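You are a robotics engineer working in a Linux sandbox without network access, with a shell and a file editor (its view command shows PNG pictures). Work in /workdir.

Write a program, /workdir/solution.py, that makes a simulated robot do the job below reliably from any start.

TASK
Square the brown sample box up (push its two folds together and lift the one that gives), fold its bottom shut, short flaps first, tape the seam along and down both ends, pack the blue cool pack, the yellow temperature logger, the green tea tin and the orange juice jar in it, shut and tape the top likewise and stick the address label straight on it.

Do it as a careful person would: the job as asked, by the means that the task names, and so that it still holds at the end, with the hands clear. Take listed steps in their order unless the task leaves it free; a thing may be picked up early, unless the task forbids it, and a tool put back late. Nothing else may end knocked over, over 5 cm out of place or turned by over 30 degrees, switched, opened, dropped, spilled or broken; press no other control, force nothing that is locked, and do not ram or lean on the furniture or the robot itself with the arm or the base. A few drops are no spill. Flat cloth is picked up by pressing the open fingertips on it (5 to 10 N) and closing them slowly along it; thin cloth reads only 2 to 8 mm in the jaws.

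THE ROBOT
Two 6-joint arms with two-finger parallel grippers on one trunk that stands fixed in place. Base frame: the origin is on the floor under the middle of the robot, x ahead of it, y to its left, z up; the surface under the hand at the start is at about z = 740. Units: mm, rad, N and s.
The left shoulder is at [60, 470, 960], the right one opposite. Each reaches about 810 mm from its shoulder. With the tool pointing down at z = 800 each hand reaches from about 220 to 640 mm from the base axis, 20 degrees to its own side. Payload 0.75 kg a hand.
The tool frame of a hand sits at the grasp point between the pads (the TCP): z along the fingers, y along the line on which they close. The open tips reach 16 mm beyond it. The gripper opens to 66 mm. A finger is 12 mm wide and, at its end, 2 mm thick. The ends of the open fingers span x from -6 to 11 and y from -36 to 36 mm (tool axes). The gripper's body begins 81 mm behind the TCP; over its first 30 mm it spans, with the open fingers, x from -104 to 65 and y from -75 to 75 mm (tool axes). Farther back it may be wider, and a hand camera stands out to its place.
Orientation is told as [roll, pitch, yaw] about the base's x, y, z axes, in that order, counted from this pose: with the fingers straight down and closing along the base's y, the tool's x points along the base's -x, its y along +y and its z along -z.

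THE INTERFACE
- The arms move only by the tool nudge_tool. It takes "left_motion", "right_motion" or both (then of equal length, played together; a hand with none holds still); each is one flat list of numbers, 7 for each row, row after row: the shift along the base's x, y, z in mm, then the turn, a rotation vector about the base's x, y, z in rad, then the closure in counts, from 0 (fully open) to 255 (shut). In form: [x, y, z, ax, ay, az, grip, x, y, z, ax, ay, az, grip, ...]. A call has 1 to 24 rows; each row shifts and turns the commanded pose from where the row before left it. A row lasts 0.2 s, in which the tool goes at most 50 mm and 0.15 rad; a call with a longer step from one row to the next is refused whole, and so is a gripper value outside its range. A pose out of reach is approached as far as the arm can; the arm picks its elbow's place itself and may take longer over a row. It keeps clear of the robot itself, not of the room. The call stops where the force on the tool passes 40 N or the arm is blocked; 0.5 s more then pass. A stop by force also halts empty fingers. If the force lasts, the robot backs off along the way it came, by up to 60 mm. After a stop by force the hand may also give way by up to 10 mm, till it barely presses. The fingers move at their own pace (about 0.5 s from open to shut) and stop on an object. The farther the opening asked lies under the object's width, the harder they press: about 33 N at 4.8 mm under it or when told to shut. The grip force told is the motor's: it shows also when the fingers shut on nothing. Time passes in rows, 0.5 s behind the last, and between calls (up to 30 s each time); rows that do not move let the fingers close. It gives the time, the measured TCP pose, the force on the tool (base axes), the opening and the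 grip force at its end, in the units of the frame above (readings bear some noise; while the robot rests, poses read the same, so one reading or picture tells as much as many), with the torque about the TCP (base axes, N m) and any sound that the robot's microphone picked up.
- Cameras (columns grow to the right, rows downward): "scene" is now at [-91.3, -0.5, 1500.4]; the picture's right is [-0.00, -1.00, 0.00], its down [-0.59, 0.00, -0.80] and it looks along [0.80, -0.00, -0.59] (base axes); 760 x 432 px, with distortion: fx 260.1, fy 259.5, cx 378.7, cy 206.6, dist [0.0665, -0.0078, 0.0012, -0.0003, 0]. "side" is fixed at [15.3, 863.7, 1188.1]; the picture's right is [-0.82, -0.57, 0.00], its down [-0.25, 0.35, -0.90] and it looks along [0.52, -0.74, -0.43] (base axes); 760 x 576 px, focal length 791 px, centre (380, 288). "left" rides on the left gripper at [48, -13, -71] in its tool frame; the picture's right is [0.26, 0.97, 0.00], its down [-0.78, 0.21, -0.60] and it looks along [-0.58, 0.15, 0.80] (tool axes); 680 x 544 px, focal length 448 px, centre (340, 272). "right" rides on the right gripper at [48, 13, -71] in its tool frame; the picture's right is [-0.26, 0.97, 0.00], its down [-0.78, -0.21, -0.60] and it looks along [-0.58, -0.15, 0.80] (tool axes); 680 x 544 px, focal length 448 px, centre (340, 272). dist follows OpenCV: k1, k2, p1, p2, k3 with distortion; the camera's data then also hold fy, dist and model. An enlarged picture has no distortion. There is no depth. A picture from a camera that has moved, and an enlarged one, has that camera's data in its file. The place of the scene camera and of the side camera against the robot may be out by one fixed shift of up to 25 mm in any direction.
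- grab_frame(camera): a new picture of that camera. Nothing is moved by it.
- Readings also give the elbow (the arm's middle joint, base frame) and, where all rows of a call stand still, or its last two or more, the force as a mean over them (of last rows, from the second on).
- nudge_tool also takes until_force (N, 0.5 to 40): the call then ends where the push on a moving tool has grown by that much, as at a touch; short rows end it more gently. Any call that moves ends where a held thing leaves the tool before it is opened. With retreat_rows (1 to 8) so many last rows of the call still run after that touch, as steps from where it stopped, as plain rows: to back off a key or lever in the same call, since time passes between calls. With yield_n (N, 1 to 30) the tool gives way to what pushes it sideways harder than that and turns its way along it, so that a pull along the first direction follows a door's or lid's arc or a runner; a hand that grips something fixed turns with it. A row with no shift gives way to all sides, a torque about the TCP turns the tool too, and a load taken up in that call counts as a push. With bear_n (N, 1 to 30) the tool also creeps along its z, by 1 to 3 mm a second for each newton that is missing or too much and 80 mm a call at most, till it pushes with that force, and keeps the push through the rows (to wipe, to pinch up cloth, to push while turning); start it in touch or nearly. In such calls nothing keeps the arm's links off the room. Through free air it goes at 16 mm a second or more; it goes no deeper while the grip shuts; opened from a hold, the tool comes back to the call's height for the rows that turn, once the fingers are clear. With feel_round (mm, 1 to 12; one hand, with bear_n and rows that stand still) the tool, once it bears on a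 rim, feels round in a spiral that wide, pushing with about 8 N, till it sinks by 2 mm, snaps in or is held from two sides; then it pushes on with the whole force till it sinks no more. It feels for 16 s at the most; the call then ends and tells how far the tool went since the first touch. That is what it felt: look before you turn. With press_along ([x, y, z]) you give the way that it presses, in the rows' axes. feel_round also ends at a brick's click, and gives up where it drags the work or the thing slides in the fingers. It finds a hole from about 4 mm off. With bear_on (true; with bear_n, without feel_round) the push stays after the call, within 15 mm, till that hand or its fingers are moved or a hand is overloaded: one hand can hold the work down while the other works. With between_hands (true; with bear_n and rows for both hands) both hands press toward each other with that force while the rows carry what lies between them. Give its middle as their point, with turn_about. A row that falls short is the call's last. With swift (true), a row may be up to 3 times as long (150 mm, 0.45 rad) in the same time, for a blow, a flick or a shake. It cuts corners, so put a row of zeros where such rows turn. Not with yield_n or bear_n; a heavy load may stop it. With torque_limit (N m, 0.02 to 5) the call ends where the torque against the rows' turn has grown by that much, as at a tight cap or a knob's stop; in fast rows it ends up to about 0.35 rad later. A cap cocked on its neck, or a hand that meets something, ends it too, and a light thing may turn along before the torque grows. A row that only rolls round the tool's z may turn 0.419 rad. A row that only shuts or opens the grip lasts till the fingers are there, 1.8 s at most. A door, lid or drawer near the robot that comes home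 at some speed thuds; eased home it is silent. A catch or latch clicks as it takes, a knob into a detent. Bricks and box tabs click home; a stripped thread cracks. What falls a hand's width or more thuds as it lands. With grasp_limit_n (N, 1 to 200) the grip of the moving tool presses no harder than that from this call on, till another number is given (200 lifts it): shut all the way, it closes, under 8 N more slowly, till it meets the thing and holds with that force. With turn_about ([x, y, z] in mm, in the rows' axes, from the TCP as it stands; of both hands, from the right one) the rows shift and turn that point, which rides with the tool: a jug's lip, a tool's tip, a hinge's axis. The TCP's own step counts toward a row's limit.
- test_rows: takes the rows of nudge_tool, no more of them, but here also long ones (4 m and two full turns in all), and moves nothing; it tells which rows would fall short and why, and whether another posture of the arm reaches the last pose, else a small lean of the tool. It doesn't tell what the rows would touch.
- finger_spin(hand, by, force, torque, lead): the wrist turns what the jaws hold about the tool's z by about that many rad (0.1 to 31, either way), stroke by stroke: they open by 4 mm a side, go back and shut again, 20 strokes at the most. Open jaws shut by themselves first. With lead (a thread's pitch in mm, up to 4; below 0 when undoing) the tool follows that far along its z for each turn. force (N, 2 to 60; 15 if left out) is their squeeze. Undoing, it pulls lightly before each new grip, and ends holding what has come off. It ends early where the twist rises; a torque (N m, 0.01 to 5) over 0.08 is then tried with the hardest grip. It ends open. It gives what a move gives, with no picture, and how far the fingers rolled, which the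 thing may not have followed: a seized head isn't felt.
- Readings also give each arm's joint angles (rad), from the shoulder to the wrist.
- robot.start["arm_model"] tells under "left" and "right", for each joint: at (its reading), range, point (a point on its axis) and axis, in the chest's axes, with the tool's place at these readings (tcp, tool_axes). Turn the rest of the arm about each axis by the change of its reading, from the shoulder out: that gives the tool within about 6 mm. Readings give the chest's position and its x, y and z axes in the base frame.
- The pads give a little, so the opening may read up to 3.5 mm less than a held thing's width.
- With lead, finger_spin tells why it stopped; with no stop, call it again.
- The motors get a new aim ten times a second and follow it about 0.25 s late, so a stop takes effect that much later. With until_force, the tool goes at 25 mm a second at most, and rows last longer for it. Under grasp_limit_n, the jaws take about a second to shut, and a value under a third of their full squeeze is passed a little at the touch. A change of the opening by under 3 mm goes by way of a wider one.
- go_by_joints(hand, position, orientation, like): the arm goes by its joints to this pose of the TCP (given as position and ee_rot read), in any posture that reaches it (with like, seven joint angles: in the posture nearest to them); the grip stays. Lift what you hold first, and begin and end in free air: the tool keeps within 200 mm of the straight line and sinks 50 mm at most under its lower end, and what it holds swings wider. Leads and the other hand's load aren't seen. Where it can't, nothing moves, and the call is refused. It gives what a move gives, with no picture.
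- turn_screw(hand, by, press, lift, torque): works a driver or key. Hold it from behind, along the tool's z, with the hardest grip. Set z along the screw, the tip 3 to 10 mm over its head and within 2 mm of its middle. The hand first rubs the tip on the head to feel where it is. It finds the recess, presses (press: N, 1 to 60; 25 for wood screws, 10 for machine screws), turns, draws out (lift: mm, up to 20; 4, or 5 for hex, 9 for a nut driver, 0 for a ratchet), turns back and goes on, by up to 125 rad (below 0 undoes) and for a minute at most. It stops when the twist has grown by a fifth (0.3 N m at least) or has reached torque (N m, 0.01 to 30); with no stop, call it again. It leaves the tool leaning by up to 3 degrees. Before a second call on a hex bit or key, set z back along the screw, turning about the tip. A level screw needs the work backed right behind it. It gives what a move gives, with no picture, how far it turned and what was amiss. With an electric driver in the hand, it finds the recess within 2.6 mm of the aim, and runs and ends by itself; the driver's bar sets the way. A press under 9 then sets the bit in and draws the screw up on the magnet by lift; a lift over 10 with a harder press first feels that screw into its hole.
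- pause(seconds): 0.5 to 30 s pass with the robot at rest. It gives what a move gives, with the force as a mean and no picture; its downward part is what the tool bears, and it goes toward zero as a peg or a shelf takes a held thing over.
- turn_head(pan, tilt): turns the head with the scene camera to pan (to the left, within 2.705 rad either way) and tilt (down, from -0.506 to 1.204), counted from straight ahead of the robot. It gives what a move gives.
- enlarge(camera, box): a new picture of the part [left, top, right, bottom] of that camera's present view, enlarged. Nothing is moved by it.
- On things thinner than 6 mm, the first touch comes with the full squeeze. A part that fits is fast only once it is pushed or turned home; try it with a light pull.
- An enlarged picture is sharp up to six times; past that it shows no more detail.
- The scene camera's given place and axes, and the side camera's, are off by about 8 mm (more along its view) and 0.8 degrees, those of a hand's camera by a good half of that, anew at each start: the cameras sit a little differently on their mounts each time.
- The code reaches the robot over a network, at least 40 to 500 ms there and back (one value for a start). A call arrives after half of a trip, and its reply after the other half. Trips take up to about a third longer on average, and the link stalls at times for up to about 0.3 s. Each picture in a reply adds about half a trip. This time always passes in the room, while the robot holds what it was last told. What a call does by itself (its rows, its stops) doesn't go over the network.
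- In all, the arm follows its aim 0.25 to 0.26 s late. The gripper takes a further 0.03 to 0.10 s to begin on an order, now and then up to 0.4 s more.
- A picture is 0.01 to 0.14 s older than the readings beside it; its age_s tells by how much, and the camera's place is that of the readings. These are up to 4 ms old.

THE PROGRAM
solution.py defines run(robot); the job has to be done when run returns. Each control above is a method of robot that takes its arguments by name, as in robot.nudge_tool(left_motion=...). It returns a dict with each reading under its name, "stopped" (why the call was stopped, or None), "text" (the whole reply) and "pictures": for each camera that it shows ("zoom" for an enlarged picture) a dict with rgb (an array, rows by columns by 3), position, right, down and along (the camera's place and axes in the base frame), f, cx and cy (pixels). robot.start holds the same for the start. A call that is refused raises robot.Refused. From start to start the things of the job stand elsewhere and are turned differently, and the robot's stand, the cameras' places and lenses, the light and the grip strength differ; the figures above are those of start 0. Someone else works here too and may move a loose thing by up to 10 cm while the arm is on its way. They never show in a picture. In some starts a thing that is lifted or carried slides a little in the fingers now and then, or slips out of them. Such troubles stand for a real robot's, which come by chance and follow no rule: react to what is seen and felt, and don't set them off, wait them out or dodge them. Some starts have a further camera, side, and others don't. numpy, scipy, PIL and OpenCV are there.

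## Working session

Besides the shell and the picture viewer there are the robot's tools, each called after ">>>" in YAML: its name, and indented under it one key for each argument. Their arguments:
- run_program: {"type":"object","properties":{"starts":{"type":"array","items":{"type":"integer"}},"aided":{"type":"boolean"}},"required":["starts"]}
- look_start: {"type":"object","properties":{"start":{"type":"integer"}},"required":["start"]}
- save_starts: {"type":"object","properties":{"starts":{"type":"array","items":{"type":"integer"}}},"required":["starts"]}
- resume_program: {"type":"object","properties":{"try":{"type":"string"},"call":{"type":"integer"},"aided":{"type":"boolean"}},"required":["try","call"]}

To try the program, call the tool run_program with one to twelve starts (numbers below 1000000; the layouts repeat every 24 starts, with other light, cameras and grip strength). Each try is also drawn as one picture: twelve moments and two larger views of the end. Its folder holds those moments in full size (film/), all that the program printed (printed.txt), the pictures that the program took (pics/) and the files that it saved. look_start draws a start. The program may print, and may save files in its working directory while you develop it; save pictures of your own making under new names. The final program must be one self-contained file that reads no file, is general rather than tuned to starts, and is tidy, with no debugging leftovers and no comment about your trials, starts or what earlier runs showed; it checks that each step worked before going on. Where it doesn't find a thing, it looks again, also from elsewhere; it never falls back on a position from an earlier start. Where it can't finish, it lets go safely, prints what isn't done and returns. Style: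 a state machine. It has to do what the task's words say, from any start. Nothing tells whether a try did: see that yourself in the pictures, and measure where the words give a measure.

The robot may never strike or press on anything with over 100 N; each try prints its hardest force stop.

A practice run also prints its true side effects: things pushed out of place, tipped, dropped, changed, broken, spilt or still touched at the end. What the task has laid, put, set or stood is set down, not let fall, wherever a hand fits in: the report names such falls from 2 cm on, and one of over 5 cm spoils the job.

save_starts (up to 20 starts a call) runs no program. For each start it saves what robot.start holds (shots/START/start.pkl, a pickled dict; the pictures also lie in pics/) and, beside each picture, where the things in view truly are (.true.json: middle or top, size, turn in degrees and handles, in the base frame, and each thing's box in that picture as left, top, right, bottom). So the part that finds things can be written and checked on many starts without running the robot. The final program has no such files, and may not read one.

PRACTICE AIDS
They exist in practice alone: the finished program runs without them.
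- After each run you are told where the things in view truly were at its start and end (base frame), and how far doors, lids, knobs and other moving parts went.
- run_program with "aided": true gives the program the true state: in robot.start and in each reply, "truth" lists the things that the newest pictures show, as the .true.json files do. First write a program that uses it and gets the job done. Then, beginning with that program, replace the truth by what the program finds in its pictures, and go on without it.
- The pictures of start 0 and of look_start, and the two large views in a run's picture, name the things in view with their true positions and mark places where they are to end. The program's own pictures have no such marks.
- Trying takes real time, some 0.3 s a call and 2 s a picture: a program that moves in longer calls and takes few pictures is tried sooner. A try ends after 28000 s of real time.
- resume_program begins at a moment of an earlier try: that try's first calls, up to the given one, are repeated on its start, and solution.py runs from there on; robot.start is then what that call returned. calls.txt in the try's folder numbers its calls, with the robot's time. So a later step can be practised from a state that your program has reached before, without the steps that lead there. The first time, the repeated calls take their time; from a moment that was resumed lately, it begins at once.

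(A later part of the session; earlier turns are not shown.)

```bash
cd /workdir; cp solution.py fallback_093.py; ls runs/093_start4814 runs/093_start4814/film; ls runs/093_start4814/pics | tail -80 | tr '\n' ' '; wc -l runs/093_start4814/calls.txt; sed -n 150,260p runs/093_start4814/calls.txt | cut -c1-200
```

```text
runs/093_start4814:
calls.txt
film
film.png
pics
printed.txt
solution.py

runs/093_start4814/film:
00_0s.png
01_23s.png
02_67s.png
03_91s.png
04_140s.png
05_178s.png
06_260s.png
07_325s.png
08_451s.png
09_566s.png
10_735s.png
11_806s.png
258_zoom.json 258_zoom.png 259_zoom.json 259_zoom.png 260_zoom.json 260_zoom.png 262_right.json 262_right.png 270_zoom.json 270_zoom.png 271_zoom.json 271_zoom.png 272_zoom.json 272_zoom.png 274_right.json 274_right.png 275_zoom.json 275_zoom.png 277_right.json 277_right.png 279_zoom.json 279_zoom.png 283_right.json 283_right.png 285_right.json 285_right.png 298_zoom.json 298_zoom.png 299_zoom.json 299_zoom.png 300_zoom.json 300_zoom.png 301_zoom.json 301_zoom.png 303_right.json 303_right.png 305_zoom.json 305_zoom.png 315_zoom.json 315_zoom.png 316_zoom.json 316_zoom.png 317_zoom.json 317_zoom.png 327_zoom.json 327_zoom.png 328_zoom.json 328_zoom.png 329_zoom.json 329_zoom.png 338_zoom.json 338_zoom.png 339_zoom.json 339_zoom.png 340_zoom.json 340_zoom.png 350_zoom.json 350_zoom.png 351_zoom.json 351_zoom.png 352_zoom.json 352_zoom.png 362_zoom.json 362_zoom.png 363_zoom.json 363_zoom.png 364_zoom.json 364_zoom.png 373_zoom.json 373_zoom.png 374_zoom.json 374_zoom.png 375_zoom.json 375_zoom.png 385_zoom.json 385_zoom.png 386_zoom.json 386_zoom.png 390_zoom.json 390_zoom.png 341 runs/093_start4814/calls.txt
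150 355.6 s nudge_tool
151 356.1 s grab_frame
152 358.4 s nudge_tool
153 358.8 s grab_frame
154 361.1 s nudge_tool
155 363.3 s nudge_tool
156 368.1 s nudge_tool
157 373.0 s nudge_tool
158 373.4 s enlarge
159 376.3 s nudge_tool
160 377.7 s nudge_tool
161 379.1 s nudge_tool
162 381.1 s nudge_tool
163 382.6 s nudge_tool
164 384.2 s nudge_tool
165 386.4 s nudge_tool
166 391.1 s nudge_tool
167 394.4 s nudge_tool
168 396.2 s nudge_tool
169 398.3 s nudge_tool
170 401.1 s nudge_tool
171 404.4 s nudge_tool
172 409.4 s nudge_tool
173 413.8 s nudge_tool
174 418.1 s nudge_tool
175 420.3 s nudge_tool
176 422.2 s nudge_tool
177 427.4 s nudge_tool
178 430.2 s nudge_tool
179 432.2 s nudge_tool
180 434.4 s nudge_tool
181 435.9 s nudge_tool
182 439.6 s nudge_tool
183 443.4 s nudge_tool
184 445.1 s nudge_tool
185 446.7 s nudge_tool
186 448.2 s nudge_tool
187 449.8 s nudge_tool
188 451.4 s nudge_tool
189 453.0 s nudge_tool
190 455.8 s nudge_tool
191 460.2 s nudge_tool
192 462.4 s nudge_tool
193 466.0 s nudge_tool
194 469.6 s nudge_tool
195 470.8 s nudge_tool
196 474.1 s nudge_tool
197 476.4 s nudge_tool
198 479.9 s nudge_tool
199 481.6 s go_by_joints
200 486.4 s nudge_tool
201 489.4 s nudge_tool
202 491.1 s go_by_joints
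203 495.4 s nudge_tool
204 496.8 s nudge_tool
205 497.3 s enlarge
206 498.4 s enlarge
207 499.9 s enlarge
208 505.6 s nudge_tool
209 506.1 s grab_frame
210 507.3 s enlarge
211 509.8 s nudge_tool
212 511.2 s nudge_tool
213 515.1 s nudge_tool
214 517.5 s nudge_tool
215 523.0 s nudge_tool
216 524.6 s nudge_tool
217 525.1 s enlarge
218 526.4 s enlarge
219 527.1 s enlarge
220 531.0 s nudge_tool
221 531.5 s grab_frame
222 533.6 s nudge_tool
223 535.2 s nudge_tool
224 539.3 s nudge_tool
225 541.6 s nudge_tool
226 545.1 s nudge_tool
227 546.5 s nudge_tool
228 546.9 s enlarge
229 548.2 s enlarge
230 548.9 s enlarge
231 554.7 s nudge_tool
232 555.1 s grab_frame
233 556.2 s enlarge
234 558.6 s nudge_tool
235 559.1 s grab_frame
236 561.1 s nudge_tool
237 561.6 s enlarge
238 566.0 s nudge_tool
239 569.8 s nudge_tool
240 570.3 s grab_frame
241 572.4 s nudge_tool
242 572.9 s grab_frame
243 575.1 s nudge_tool
244 577.3 s nudge_tool
245 583.2 s nudge_tool
246 586.4 s nudge_tool
247 590.3 s nudge_tool
248 594.1 s nudge_tool
249 597.1 s nudge_tool
250 598.9 s nudge_tool
251 600.9 s nudge_tool
252 602.7 s nudge_tool
253 605.9 s nudge_tool
254 606.4 s enlarge
255 607.6 s enlarge
256 608.3 s enlarge
257 609.5 s enlarge
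258 614.6 s nudge_tool
259 615.1 s grab_frame
260 620.1 s nudge_tool
```

View /workdir/runs/093_start4814/film.png

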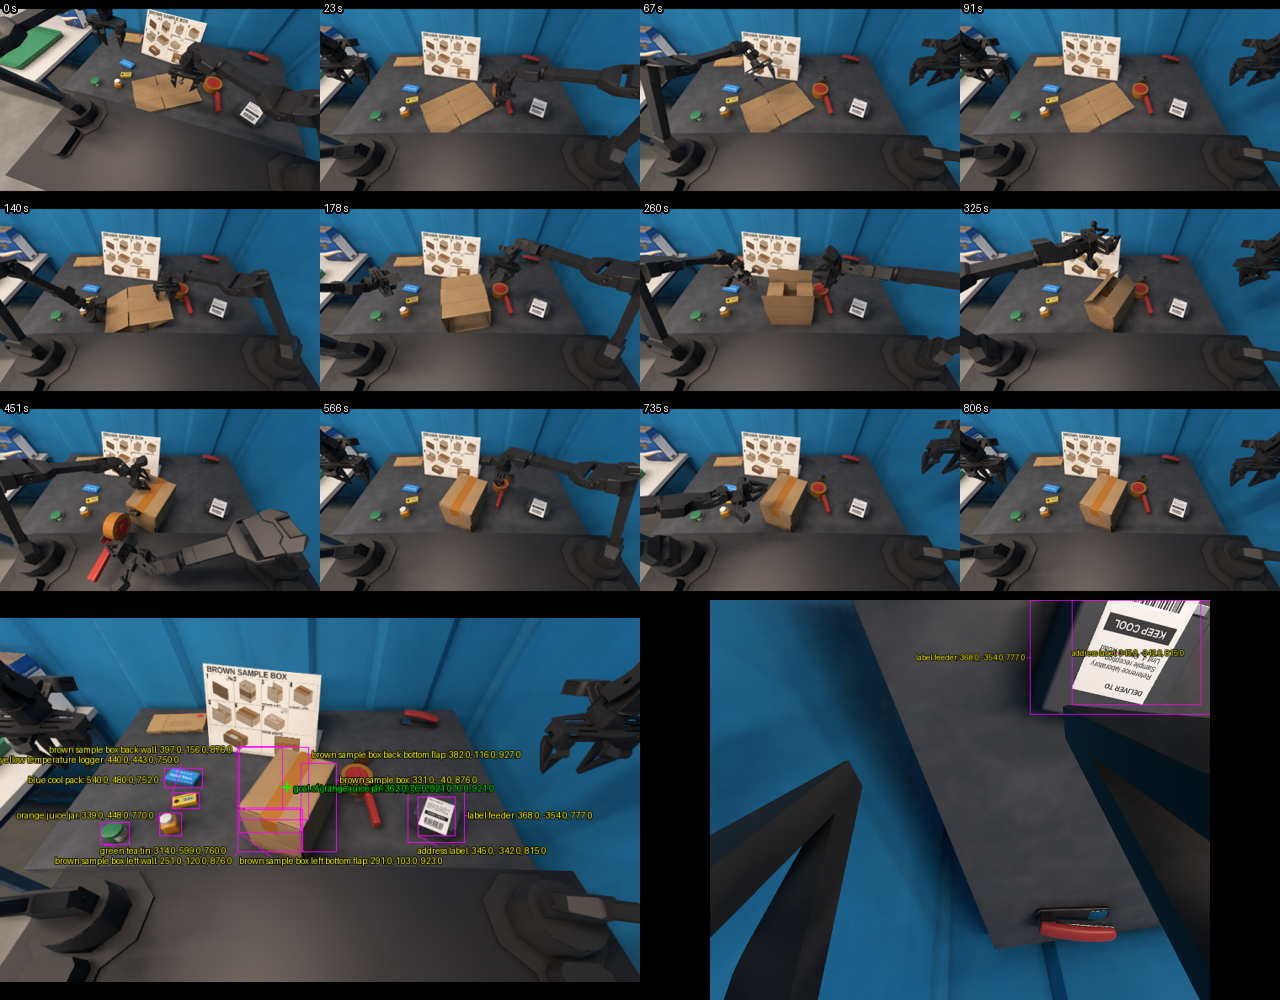

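```bash
cd /workdir; wc -l src/*; sed -n 1,520p src/60_job.py
```

```text
   135 src/10_geometry.py
   401 src/20_arm.py
   164 src/30_vision.py
   144 src/40_calibrate.py
   386 src/50_things.py
   140 src/55_paths.py
   988 src/60_job.py
  2358 total
# ---------------------------------------------------------------- looking, taking and carrying

class Bench:
    """What is known of the things on the table, and the handling that several steps of the job share."""

    def __init__(self, robot):
        self.rig = Rig(robot)
        self.left, self.right = self.arms = self.rig.arms
        self.box, self.gun, self.label, self.goods = Box(), TapeGun(), Label(), goods()
        self.loose = [*self.goods, self.gun, self.label]
        self.signs = []
        self.held = None
        self.packed = 0             # so many of the goods are in the box
        self.squeeze = 8.5          # with this force the hands hold the box between them
        self.table_edge = 0.0       # the table reaches at least as near as this

    def neighbours(self, but=None):
        return [block for thing in self.loose if thing is not but and thing.frame is not None for block in thing.blocks()] + self.signs

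    def clearance(self, poses, blocks):
        """How far a hand at these poses stays from some blocks."""
        centres = np.vstack([place(T, HAND_BALLS[:, :3]) for T in poses])
        radii = np.tile(HAND_BALLS[:, 3], len(poses))
        return min(((block.distance(centres) - radii).min() for block in blocks), default=100.0)

    def masked(self, view, thing):
        """Marks where the other things are in a picture, so that they are not taken for this one."""
        mask = np.zeros(view.rgb.shape[:2], np.uint8)
        for other in (self.box, self.gun, self.goods[-1]):
            if other is not thing and other in (self.box, *self.loose) and other.frame is not None:
                for part in other.parts(other.shape):
                    points = place(inverse(view.pose) @ other.frame, part)
                    if points[:, 2].min() > 20:
                        paint(mask, view.pixels(points), 1)
        view.shaded = cv2.dilate(mask, np.ones((5, 5), np.uint8)) > 0
        return view

    def close_up(self, points, margin=35):
        return self.rig.head_view(np.vstack([points + margin * way for way in (X, Y, -X, -Y)]))

    def search_views(self):
        """Pictures of the table: from the head, again with the hands out of the way, then from the hands."""
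        yield table_view(self.rig)
        self.hands_away()
        yield table_view(self.rig)
        for arm in self.idle_arms():
            for x, y in ((330, 330), (290, 580), (440, 470), (380, 170)):
                self.swing({arm: shift(x, arm.sign * y, 1060) @ DOWN})
                yield self.rig.hand_view(arm)
            self.swing({arm: rest_pose(arm)})

    def glance(self, thing, arm=None):
        """Measures a thing near where it was, with a hand's camera or else the head's; gives whether it is there."""
        if arm and self.accept(thing, thing.track(self.masked(self.rig.hand_view(arm), thing))):
            return True
        return self.accept(thing, thing.track(self.masked(self.close_up(thing.points()), thing)))

    def search(self, thing):
        for view in self.search_views():
            if self.accept(thing, thing.spot(self.masked(view, thing))):
                self.glance(thing)
                return
        raise Trouble("I cannot find the " + thing.name)

    def see(self, thing):
        if thing.frame is None or not self.glance(thing):
            self.search(thing)

    def finds_in_place(self, thing, goals, arm=None):
        """Brings hands to their goals and measures a thing again; gives whether it has stayed where it was."""
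        before = thing.frame
        self.swing(goals)
        if not self.glance(thing, arm):
            self.search(thing)
            self.swing(goals)
        return thing.off(before) < 15

    @staticmethod
    def accept(thing, fit):
        agreement, frame, shape = fit
        if agreement > thing.enough:
            thing.shape = shape
            thing.frame = on_table(*frame[:2, 3], wrap(heading(frame[:, 0]) - 10, thing.period) + 10)
        return agreement > thing.enough

    def look_from(self, arm, eyes, target):
        """A picture of a place by a hand's camera, from that one of the points which the arm reaches best."""
        paths = [[aim(eye, target - eye, X + Y) @ turn(Z, roll) @ turn(X, -10) @ inverse(arm.mount)]
                 for eye in eyes for roll in range(0, 360, 30)]
        self.swing({arm: max(paths, key=lambda path: arm.ease(path)[0] - 0.05 * path[0][2, 2])})
        return self.rig.hand_view(arm)

    def swing(self, goals):
        self.rig.obstacles = self.signs + ([] if self.box.frame is None else self.box.blocks())
        self.rig.swing(goals)

    def idle_arms(self):
        return [arm for arm in self.arms if not arm.push.any()]

    def hands_away(self):
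        self.swing({arm: rest_pose(arm) for arm in self.idle_arms()})

    def press_next(self, T, force):
        """Lifts the left fingertips off the box and presses them on another place of it."""
        self.left.push = np.zeros(3)
        self.rig.move({self.left: [raised(self.left.goal, 25), raised(T, 21), T]}, speed=70)
        self.rig.press({self.left: -force * Z})

    def approach(self, path_for, arms=None):
        """Brings hands to the starts of their paths, and lays these out anew from where the box then stands."""
        def paths():
            return {arm: path_for(arm.sign) for arm in arms or self.arms}

        for _ in range(3):
            if self.finds_in_place(self.box, paths()):
                return paths()
        raise Trouble("the box does not stay where I saw it")

    def follow(self, paths, first, last=None, **options):
        self.rig.move({arm: path[first:last] for arm, path in paths.items()}, **options)

    def carry(self, course, station, opening=24):
        """Takes the box by its end walls between both hands, along a course to a station."""
        def path_for(sign):
            holds = course(self.box, sign, station)
            (first, before), (last, after) = [(B @ shift(0, sign * 22, 0) @ hold, B @ shift(0, sign * 40, 0) @ hold)
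                                              for B, hold in (holds[0], holds[-1])]
            return [raised(before, 60), first, *(B @ hold for B, hold in holds), last, raised(after, 60)]

        def inward(i):
            line = unit(place(paths[self.right][i], TIP) - place(paths[self.left][i], TIP))
            return {arm: arm.sign * self.squeeze * line for arm in self.arms}

        self.left.opening = self.right.opening = opening
        paths = self.approach(path_for)
        self.follow(paths, 1, 2, free=True)
        self.rig.settle(*self.arms, within=2.5)
        self.follow(paths, 2, 3, speed=40)
        self.rig.press(inward(2))
        for i in range(3, len(paths[self.left]) - 2):
            if np.linalg.norm(place(self.left.now, TIP) - place(self.right.now, TIP)) < 2 * END - 7:
                raise Trouble("the box is not between my hands")
            self.left.push, self.right.push = inward(i).values()
            self.follow(paths, i, i + 1, speed=80, rest=0)
        self.rig.press({arm: np.zeros(3) for arm in self.arms})
        self.box.frame = station
        self.follow(paths, -2, speed=70)

    def handiness(self, arm, thing, poses):
        """How well a hand gets at a thing along a path, the third pose of which is the grip."""
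        (ease, q), off_box = arm.ease(poses), self.clearance(finely(poses[:4]), Thing.blocks(self.box))
        bend = np.abs(arm.track(finely(poses), q)[:, 4]).min() if thing in self.goods else WRIST_BEND
        wants = [300 * (ease - 0.05), self.clearance(poses[1:3], self.neighbours(thing)) - 8, 2 * (off_box - 10), (off_box - 35) / 10,
                 BASE_PLATE.distance(place(poses[2], -150 * Z)) - 65, 130 * (bend - WRIST_BEND)]
        return ease + np.minimum(wants, 0).sum()

    def pick(self, arm, thing, seats, grips, width, opening, way_up=straight_up, then=()):
        """Grips a thing on the table. Of the ways it may be seated in the grips, the handiest is taken."""
        def path(frame, seat, grip):
            T = frame @ seat @ grip
            look = arm.within_reach(raised(T @ shift(20, 0, -70), 30))
            return [look, T @ shift(0, 0, -40), T, *way_up(T), *(later @ grip for later in then)]

        def handiest(frame):
            return max(((self.handiness(arm, thing, path(frame, seat, grip)) - 100 * (1 - seat[2, 2]) - rank * (thing is not self.label),
                         seat, grip) for seat in seats for rank, grip in enumerate(grips)), key=lambda option: option[0])

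        self.see(thing)
        for attempt in range(4):
            for _ in range(2):
                if thing in self.goods[:2] and handiest(thing.frame)[0] < -9:
                    self.draw_aside(arm, thing, lambda frame: handiest(frame)[0])
            _, seat, grip = handiest(thing.frame)
            arm.opening, frame = opening, thing.frame
            if not self.finds_in_place(thing, {arm: path(frame, seat, grip)}, arm):
                continue
            frame = thing.frame @ turn(Z, round(heading((inverse(thing.frame) @ frame)[:, 0]) / thing.period) * thing.period)
            look, before, there = path(frame, seat, grip)[:3]
            self.rig.move({arm: before}, free=True)
            self.rig.settle(arm, within=2.5)
            if attempt > 1 or thing.shows_in(self.masked(self.rig.hand_view(arm), thing)):
                break
            self.rig.move({arm: look}, free=True)
            (self.search if attempt else self.see)(thing)
        else:
            raise Trouble("the %s does not stay where I saw it" % thing.name)
        self.rig.move({arm: there}, speed=60)
        self.rig.jaws({arm: 0}, 5)
        if abs(arm.width - width) > 5:
            self.rig.jaws({arm: opening})
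            raise Trouble("I did not get hold of the " + thing.name)
        miss = step(np.eye(4), inverse(there) @ arm.now) * (1, 0, 1, 0, 1, 0)       # the jaws take up the rest
        self.held = Hold(arm, thing, grip @ stepped(np.eye(4), miss), way_up(there), width)
        if thing.way_home is None or not (thing.astray or thing.is_home()):
            thing.way_home = [T @ inverse(grip) for T in (there, *way_up(there))]
        self.loose.remove(thing)

    def draw_aside(self, arm, thing, merit):
        """Slides a flat thing that is hard to get at to a better place, with the fingertips on top of it."""
        def room_round(way):
            return min(block.distance(thing.points() + way).min() for block in self.neighbours(thing) + self.box.blocks())

        ways = [length * vec(cos(angle), sin(angle), 0) for length in (45, 90) for angle in range(0, 360, 30)]
        ways = [way for way in ways if min(room_round(way / 2), room_round(way)) > min(room_round(0) - 2, 12)
                and (thing.points() + way)[:, 0].min() > self.table_edge]
        if not ways:
            return
        way = max(ways, key=lambda way: merit(pose(way) @ thing.frame) - np.linalg.norm(way) / 100)
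        top = vec(*thing.frame[:2, 3], thing.points()[:, 2].max() + 3)
        outward = unit((top - arm.shoulder) * (1, 1, 0))
        touches = [tips(pose(top), (0, 0, 0), sin(lean) * outward - cos(lean) * Z, np.cross(Z, outward)) for lean in range(0, 56, 11)]
        paths = {arm: max(([raised(T, 80), raised(T, 20), T, pose(way) @ T, pose(way + 80 * Z) @ T] for T in touches),
                          key=lambda path: self.handiness(arm, thing, path))}
        arm.opening = 22
        self.swing(paths)
        self.follow(paths, 1, 2, free=True)
        self.follow(paths, 2, 3, speed=50)
        self.rig.press({arm: -4 * Z})
        self.follow(paths, 3, 4, speed=40)
        arm.push = np.zeros(3)
        self.follow(paths, 4)
        thing.frame = pose(way) @ thing.frame
        self.see(thing)

    def lift(self, weight, more_balls=()):
        hold = self.held
        balls = np.array([*((*part.mean(0), np.ptp(part, axis=0).max() / 2) for part in hold.thing.solids), *more_balls])
        balls[:, :3] = place(inverse(hold.grip), balls[:, :3])
        hold.arm.load, hold.arm.load_balls = (weight, balls[:len(hold.thing.solids), :3].mean(0)), balls
        self.rig.move({hold.arm: hold.way_up}, speed=80, rate=25)
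        hold.check()

    def see_gun_in_hand(self):
        """Measures how the gun sits in the fingers, in which it may have slid or swivelled; gives whether it is seen."""
        hold, arm, fits = self.held, self.held.arm, []
        guesses = [arm.now @ turn(Y, swivel) @ inverse(hold.first_grip) @ shift(slide, 0, 0) for swivel in (-4, -15, -27) for slide in (0, 25)]
        view = self.close_up(np.vstack([place(guess, np.vstack(self.gun.solids)) for guess in guesses]), 20)
        for guess in guesses:
            agreement, frame, _ = self.gun.handle.fit([view], guess, IN_HAND, (24, 14, 8, 4))
            more, frame, _ = self.gun.fit([view], frame, IN_HAND, (14, 8, 4))
            fits.append(((agreement + more) / 2, frame))
        agreement, frame = max(fits, key=lambda fit: fit[0])
        if agreement > 0.55:
            hold.grip = inverse(frame) @ arm.now
        return agreement > 0.55

    def set_down(self, T):
        """Lowers the hand to this pose, or till the held thing touches down just short of it, and lets the thing go."""
        hold, arm = self.held, self.held.arm
        try:
            self.rig.move({arm: raised(T, -1.5)}, speed=50, rate=25)
        except Trouble:
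            if np.linalg.norm((arm.now - T)[:3, 3]) > 22:
                raise
        hold.check()
        self.unload()
        self.rig.jaws({arm: min(arm.width + 14, OPENING)})
        self.rig.move({arm: T @ shift(0, 0, -35)}, speed=60)

    def unload(self):
        self.held = None
        for arm in self.arms:
            arm.load, arm.load_balls, arm.push_point = (0.0, np.zeros(3)), np.zeros((0, 4)), TIP

    def put_back(self):
        """Takes the held thing back the way it came."""
        arm, thing = self.held.arm, self.held.thing
        grip = pose(self.held.grip[:3, 3], self.held.first_grip[:3, :3])
        self.lower_home([pose(5 * unit((arm.shoulder - T[:3, 3]) * (1, 1, 0))) @ T @ grip for T in thing.way_home])

    def lower_home(self, way):
        """Sets the held thing down in its place, from which this way of the hand leads up."""
        arm, thing = self.held.arm, self.held.thing
        self.swing({arm: way[::-1]})
        self.rig.move({arm: way[:0:-1]}, speed=80, rate=25)
        self.set_down(way[0])
        thing.frame = thing.home
        self.mislay(thing)
        self.rig.move({arm: arm.within_reach(raised(way[0] @ shift(0, 0, -70), 30))})

    def lay_down(self):
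        """Lowers the held thing where it is till it touches, and lets it go."""
        arm = self.held.arm
        with suppress(Trouble):
            self.rig.move({arm: raised(arm.goal, TABLE + 30 - arm.goal[2, 3])}, speed=25, until_force=6)
        self.mislay(self.held.thing)
        self.unload()
        self.rig.jaws({arm: OPENING})
        self.rig.move({arm: arm.within_reach(raised(arm.goal, 170))}, speed=70)

    def mislay(self, thing):
        thing.astray = True
        if thing not in self.loose:
            self.loose.append(thing)

    def station(self, slanted=False):
        """A place for the upright box that both hands reach and that has room round it. For taping it stands aslant."""
        def merit(frame):
            free = min((block.distance(place(frame, 10 * Z)) for block in self.neighbours()), default=300)
            taping = gun_at(frame @ inverse(self.box.frame) @ self.box.top, *TAPING_COURSE[1]) @ GUN_GRIP
            wants = [free - 185, frame[0, 3] - self.table_edge - SIDE, slanted and self.clearance([taping], self.neighbours(self.gun)) / 2 - 6]
            return np.minimum(wants, 0).sum() - 0.3 * np.linalg.norm(frame[:2, 3] - best)

        packing = self.box.stage == "top" and self.packed < len(self.goods)
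        best = vec(366, 40) if packing else vec(356, -40) if slanted else vec(376, 10)
        return max((on_table(x, y, slanted * (57 + 0.08 * y)) for x in range(356, 397, 10) for y in range(-50, 51, 10)), key=merit)

    def bring_box(self, slack=22, slanted=False):
        """Sees to it that the upright box stands at its station."""
        for leeway in (1, 1, 1.3, 1.7, 2.2):
            self.see(self.box)
            station = self.station(slanted)
            off = inverse(station) @ self.box.frame
            if np.linalg.norm(off[:3, 3]) < slack * leeway and abs(heading(off[:, 0])) < (5 if slanted else 7) * leeway:
                return
            lag = self.packed * heading(off[:, 0]) / 50             # the filled box trails the hands that turn it
            self.carry(shifting, shift(2.5 * lag, 2 * lag, 0) @ station @ turn(Z, -1.25 * lag))
        raise Trouble("I cannot bring the box to its place")


class Hold:
    """A thing in a hand: the tool's pose in the thing's frame, and the hand's way up from where it took the thing."""

    def __init__(self, arm, thing, grip, way_up, width):
        self.arm, self.thing, self.way_up, self.width = arm, thing, way_up, width
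        self.grip = self.first_grip = grip

    def has_stayed(self, slide, swivel):
        """Whether the thing has moved in the fingers by less than so many mm and degrees."""
        change = step(self.first_grip, self.grip)
        return np.linalg.norm(change[:3]) < slide and np.degrees(np.linalg.norm(change[3:])) < swivel

    def check(self):
        if self.arm.width < self.width - 8:
            raise Slip("the %s slipped out of my fingers" % self.thing.name)


# ---------------------------------------------------------------- the job

PACKING = (                     # place across the box, height over its floor, yaw; grip height and lean; width, weight
    (-5, 0, 90, 23, 20, 54, 1.4), (-5, 24, 90, 23, 20, 40, 0.6), (60, -3, 165, 26, 30, 54, 0.8), (-66, -3, 0, 33, 24, 44, 1.2))
TAPING_COURSE = ((-180, 20, 125), (-160, -40, 148), (-130, 4, 158), (-110, 12, 88), (0, 12, 80), (128, 12, 66), (137, 0, 0), (130, -38, 12))
GUN_WEIGHT, GUN_NOSE = 4.3, (*ROLLER - 15 * X, 35)
LABEL_PLACE = shift(-45, 0, TOP) @ turn(Z, -90)
STEPS = ("square the box up", "shut and tape its bottom", *("pack the " + thing.name for thing in goods()),
         "shut and tape its top", "stick the label on straight")
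FALLBACK = {                    # where the job is taken up after trouble in a state, if not in the same one
    "square_up": "check_stance", "stand_up": "check_stance", "fold_long_flaps": "fold_short_flaps",
    **dict.fromkeys(("take_gun", "check_gun", "tape", "topple_gun", "fetch_gun"), "return_gun"),
    "check_tape": "hold_shut", "turn_over": "check_turned", "pack": "check_packed", "check_packed": "set_upright",
    "set_upright": "check_packed", "lay_label": "check_label", "check_label": "take_label", "finish": "done"}
MOST_TRIES = defaultdict(lambda: 7, dict.fromkeys(("hold_shut", "take_gun", "check_gun", "return_gun", "check_tape"), 16))


class Job(Bench):
    """The state machine: each state is a method that gives the name of the next."""

    def __init__(self, robot):
        super().__init__(robot)
        self.state = "survey"
        self.to_do = list(STEPS)
        self.visits = Counter()
        self.site = None            # where the box is to lie once it is square
        self.lean = 0               # how far the gun leans on the seam, so that the wrist stays bent

    def survey(self):
        self.hands_away()
        self.rig.face_table()
        flat = next((flat for flat in map(spot_flat_box, self.search_views()) if flat is not None), None)
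        if flat is None:
            raise Trouble("I cannot find the flat box")
        self.box.frame = calibrate(self.rig, flat) @ shift(0, WIDTH / 2, 0)
        view = table_view(self.rig)
        self.signs = spot_signs(view)
        for thing in self.loose[::-1]:
            if not self.accept(thing, thing.spot(self.masked(view, thing))):
                self.see(thing)
        self.table_edge = min(self.box.points()[:, 0].min() + 15, *(thing.points()[:, 0].min() for thing in self.loose))
        return "make_room"

    def squaring_merit(self, frame):
        """How well both hands get at the flat box if it lies in this frame."""
        box = Box()
        box.frame, box.shape = frame @ shift(0, -SLIDE, 0), vec(86, 0, 0, 0, 0)
        merits = [2 * (19 - abs(heading(frame[:, 0])))]
        for arm in self.arms:
            poses = [on_fold(frame, arm.sign, 2, 5), on_fold(frame, arm.sign, 42), on_fold(box.frame, arm.sign, 90)]
            poses += [raised(poses[0], 100), raised(box.centre @ shift(0, arm.sign * 40, 0) @ on_end(arm.sign, 0, 60, 28), 80)]
            poses += [on_fold(box.frame, -1, angle) for angle in (108, 132) if arm is self.right]
            merits += [self.clearance(poses, self.neighbours()) - 3, 2 * (self.clearance(poses, [BASE_PLATE]) - 8),
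                       poses[0][0, 3] - self.table_edge - 60,
                       min(590 - np.linalg.norm(place(T, -HAND * Z) - arm.shoulder) for T in poses)]
        return np.minimum(merits, 0).sum()

    def make_room(self):
        """Slides the flat box to where there is room for the fingers beside its folds."""
        def room_round(frame):
            return min(block.distance(place(frame, outline)).min() for block in self.neighbours())

        self.box.shape[0], self.box.play[0] = 2, 0
        self.see(self.box)
        start, outline = self.box.frame, flat_box_edges(False).points[::3] - WIDTH / 2 * Y
        middle, yaw = place(start, (0, -WIDTH / 2, 0)), heading(start[:, 0])
        least, best = min(room_round(start) - 2, 5), (self.squaring_merit(start) + 3, None)
        for x, y, angle in itertools.product(range(-120, 61, 20), range(-50, 51, 10), (0, -yaw / 3, -yaw * 2 / 3, -6, 6)):
            effort, frame = 0.03 * np.hypot(x, y) + 0.1 * abs(angle), shift(x, y, 0) @ turn(Z, angle, middle) @ start
            if -effort > best[0] and place(frame, outline)[:, 0].min() > min(190, self.table_edge - 20) and min(map(room_round, between(start, frame, 3))) > least:
                best = max(best, (self.squaring_merit(frame) - effort, frame), key=lambda pair: pair[0])
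        if best[1] is not None:
            self.left.opening = self.right.opening = 50
            paths = self.approach(lambda sign: [on_flat_box(self.box.frame, sign, 100), on_flat_box(self.box.frame, sign),
                                                on_flat_box(best[1], sign), on_flat_box(best[1], sign, 100)])
            self.follow(paths, 1, 2, speed=80)
            self.rig.press({arm: -4 * Z for arm in self.arms})
            self.follow(paths, 2, 3, speed=50, rate=15)
            self.rig.press({arm: np.zeros(3) for arm in self.arms})
            self.follow(paths, 3)
            self.box.frame = best[1]
            self.see(self.box)
        self.site = self.box.frame @ shift(0, -SLIDE, 0)
        return "square_up"

    def open_corners(self, angle, force, down, speed, over=0.0, slide=0.0):
        """Lifts the right fold till the corners stand at this angle, while both hands push the folds together."""
        box, along = self.box, self.box.frame[:3, 1]
        self.left.push = -force * along - down * Z
        self.right.push = force * along - min(angle / 10, 3) * Z
        count = int(abs(angle - box.shape[0]) / 3) + 1
        stops = [(box.frame @ shift(0, -way, 0), corner) for way, corner in np.linspace((0, box.shape[0]), (slide, angle), count + 1)[1:]]
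        self.rig.move({arm: [raised(on_fold(frame, arm.sign, corner), over * (arm is self.right)) for frame, corner in stops]
                       for arm in self.arms}, speed=speed)
        box.frame, box.shape[0] = stops[-1]

    def take_folds(self, over=0.0):
        """Sets the fingertips against both folds of the lying box, the right one so much higher."""
        box = self.box
        back = 5 + box.shape[0] / 6
        paths = self.approach(lambda sign: [raised(on_fold(box.frame, sign, box.shape[0], back), height) for height in (100, 14, 0)])
        self.follow(paths, 1, 2, speed=70, free=True)
        self.rig.settle(*self.arms, within=2.5)
        self.left.push = -3 * Z
        self.rig.move({arm: raised(path[2], over * (arm is self.right)) for arm, path in paths.items()}, speed=30)
        box.frame = box.frame @ shift(0, back, 0)
        self.rig.move({self.right: raised(on_fold(box.frame, -1, box.shape[0], -2), over)}, speed=30)
        return paths

    def open_flat_box(self):
        """Squeezes the flat box and lifts its right fold, till that gives."""
        def span():
            return np.linalg.norm(place(left.now, TIP) - place(right.now, (4, -33, 8)))

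        box, left, right = self.box, self.left, self.right
        for over in (0, 0, 8, 0, 6, 0, 10, 0):        # pushing level with the fold loosens a box that stays flat
            paths = self.take_folds(over)
            self.rig.press({left: -19 * box.frame[:3, 1] - 4 * Z, right: 20 * box.frame[:3, 1] - 1.5 * Z})
            flat = span()
            self.open_corners(12, 20, 4, 15, over)
            self.open_corners(30, 12, 2, 25, over)
            if span() < flat - 4 and not over:
                return
            self.open_corners(2, 3, 2, 40, over)
            left.push = right.push = np.zeros(3)
            self.rig.move({arm: path[::-1] for arm, path in paths.items()}, speed=70)
        raise Trouble("the box stays flat")

    def square_up(self):
        box, rig, left, right = self.box, self.rig, self.left, self.right
        left.opening = right.opening = OPENING
        if box.shape[0] < 20:
            box.shape[0] = 2
            self.open_flat_box()
        else:
            self.take_folds()
        box.play[0] = 20
        self.open_corners(max(45, box.shape[0]), 4, 0, 50)
        self.open_corners(95, 2.5, 0, 50, slide=max(place(inverse(self.site), box.frame[:3, 3])[1], 0))
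        right.push = -3 * Z
        rig.move({right: raised(right.goal, -5)}, rest=2)
        left.push = np.zeros(3)
        rig.move({left: [pose(box.frame[:3, 1:3] @ way) @ left.goal for way in ((25, 25), (100, 100), (180, 160))]}, speed=80)
        rig.move({right: [on_fold(box.frame, -1, angle) for angle in range(104, 137, 4)]}, speed=60)
        rig.call("pause", seconds=6.5)              # held past square, the creases take a set
        right.push = np.zeros(3)
        rig.move({right: [on_right_wall(box.frame, angle) for angle in range(130, 75, -3)]}, speed=45)
        rig.move({right: [raised(on_right_wall(box.frame @ shift(0, -25, 0), 76), height) for height in (10, 70)]})
        box.shape[0] = 88
        self.see(box)
        if box.shape[0] < 73:
            raise Trouble("the box sprang back to %.0f degrees" % box.shape[0])
        return "stand_up"

    def stand_up(self):
        self.carry(standing_up, self.station(), 50)
        self.box.stage, self.box.shape, self.box.play = "bottom", vec(88, 0, 0, 0, 0), vec(10, 0, 0, 0, 0)
        return "check_stance"

    def check_stance(self):
        """Sees whether the open box lies flat, lies square or stands, and goes on from there."""
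        box, fits = self.box, []
        self.hands_away()
        view = self.masked(self.close_up(box.points(), 150), box)
        for box.stage in ("lying", "bottom"):
            box.shape, box.play = vec(88, 0, 0, 0, 0), vec(10 if box.stage == "bottom" else 20, 0, 0, 0, 0)
            fits.append((box.spot(view), box.stage, box.play))
        fit, box.stage, box.play = max(fits, key=lambda stance: stance[0][0])
        if not self.accept(box, fit):
            self.search(box)
        if box.stage == "bottom":
            self.to_do.pop(0)
            return "fold_short_flaps"
        return "stand_up" if box.shape[0] > 73 else "square_up" if box.shape[0] > 20 else "make_room"

    def fold_short_flaps(self):
        """Folds them far past level, so that they lie level once they have sprung back."""
        box = self.box
        self.bring_box(40)
        self.left.opening = self.right.opening = 20
        paths = self.approach(lambda sign: [raised(on_short_flap(box.centre, sign, -35), 50)]
                              + [on_short_flap(box.centre, sign, angle) for angle in range(-20, 171, 10)])
        self.follow(paths, 1, 2, free=True)
```

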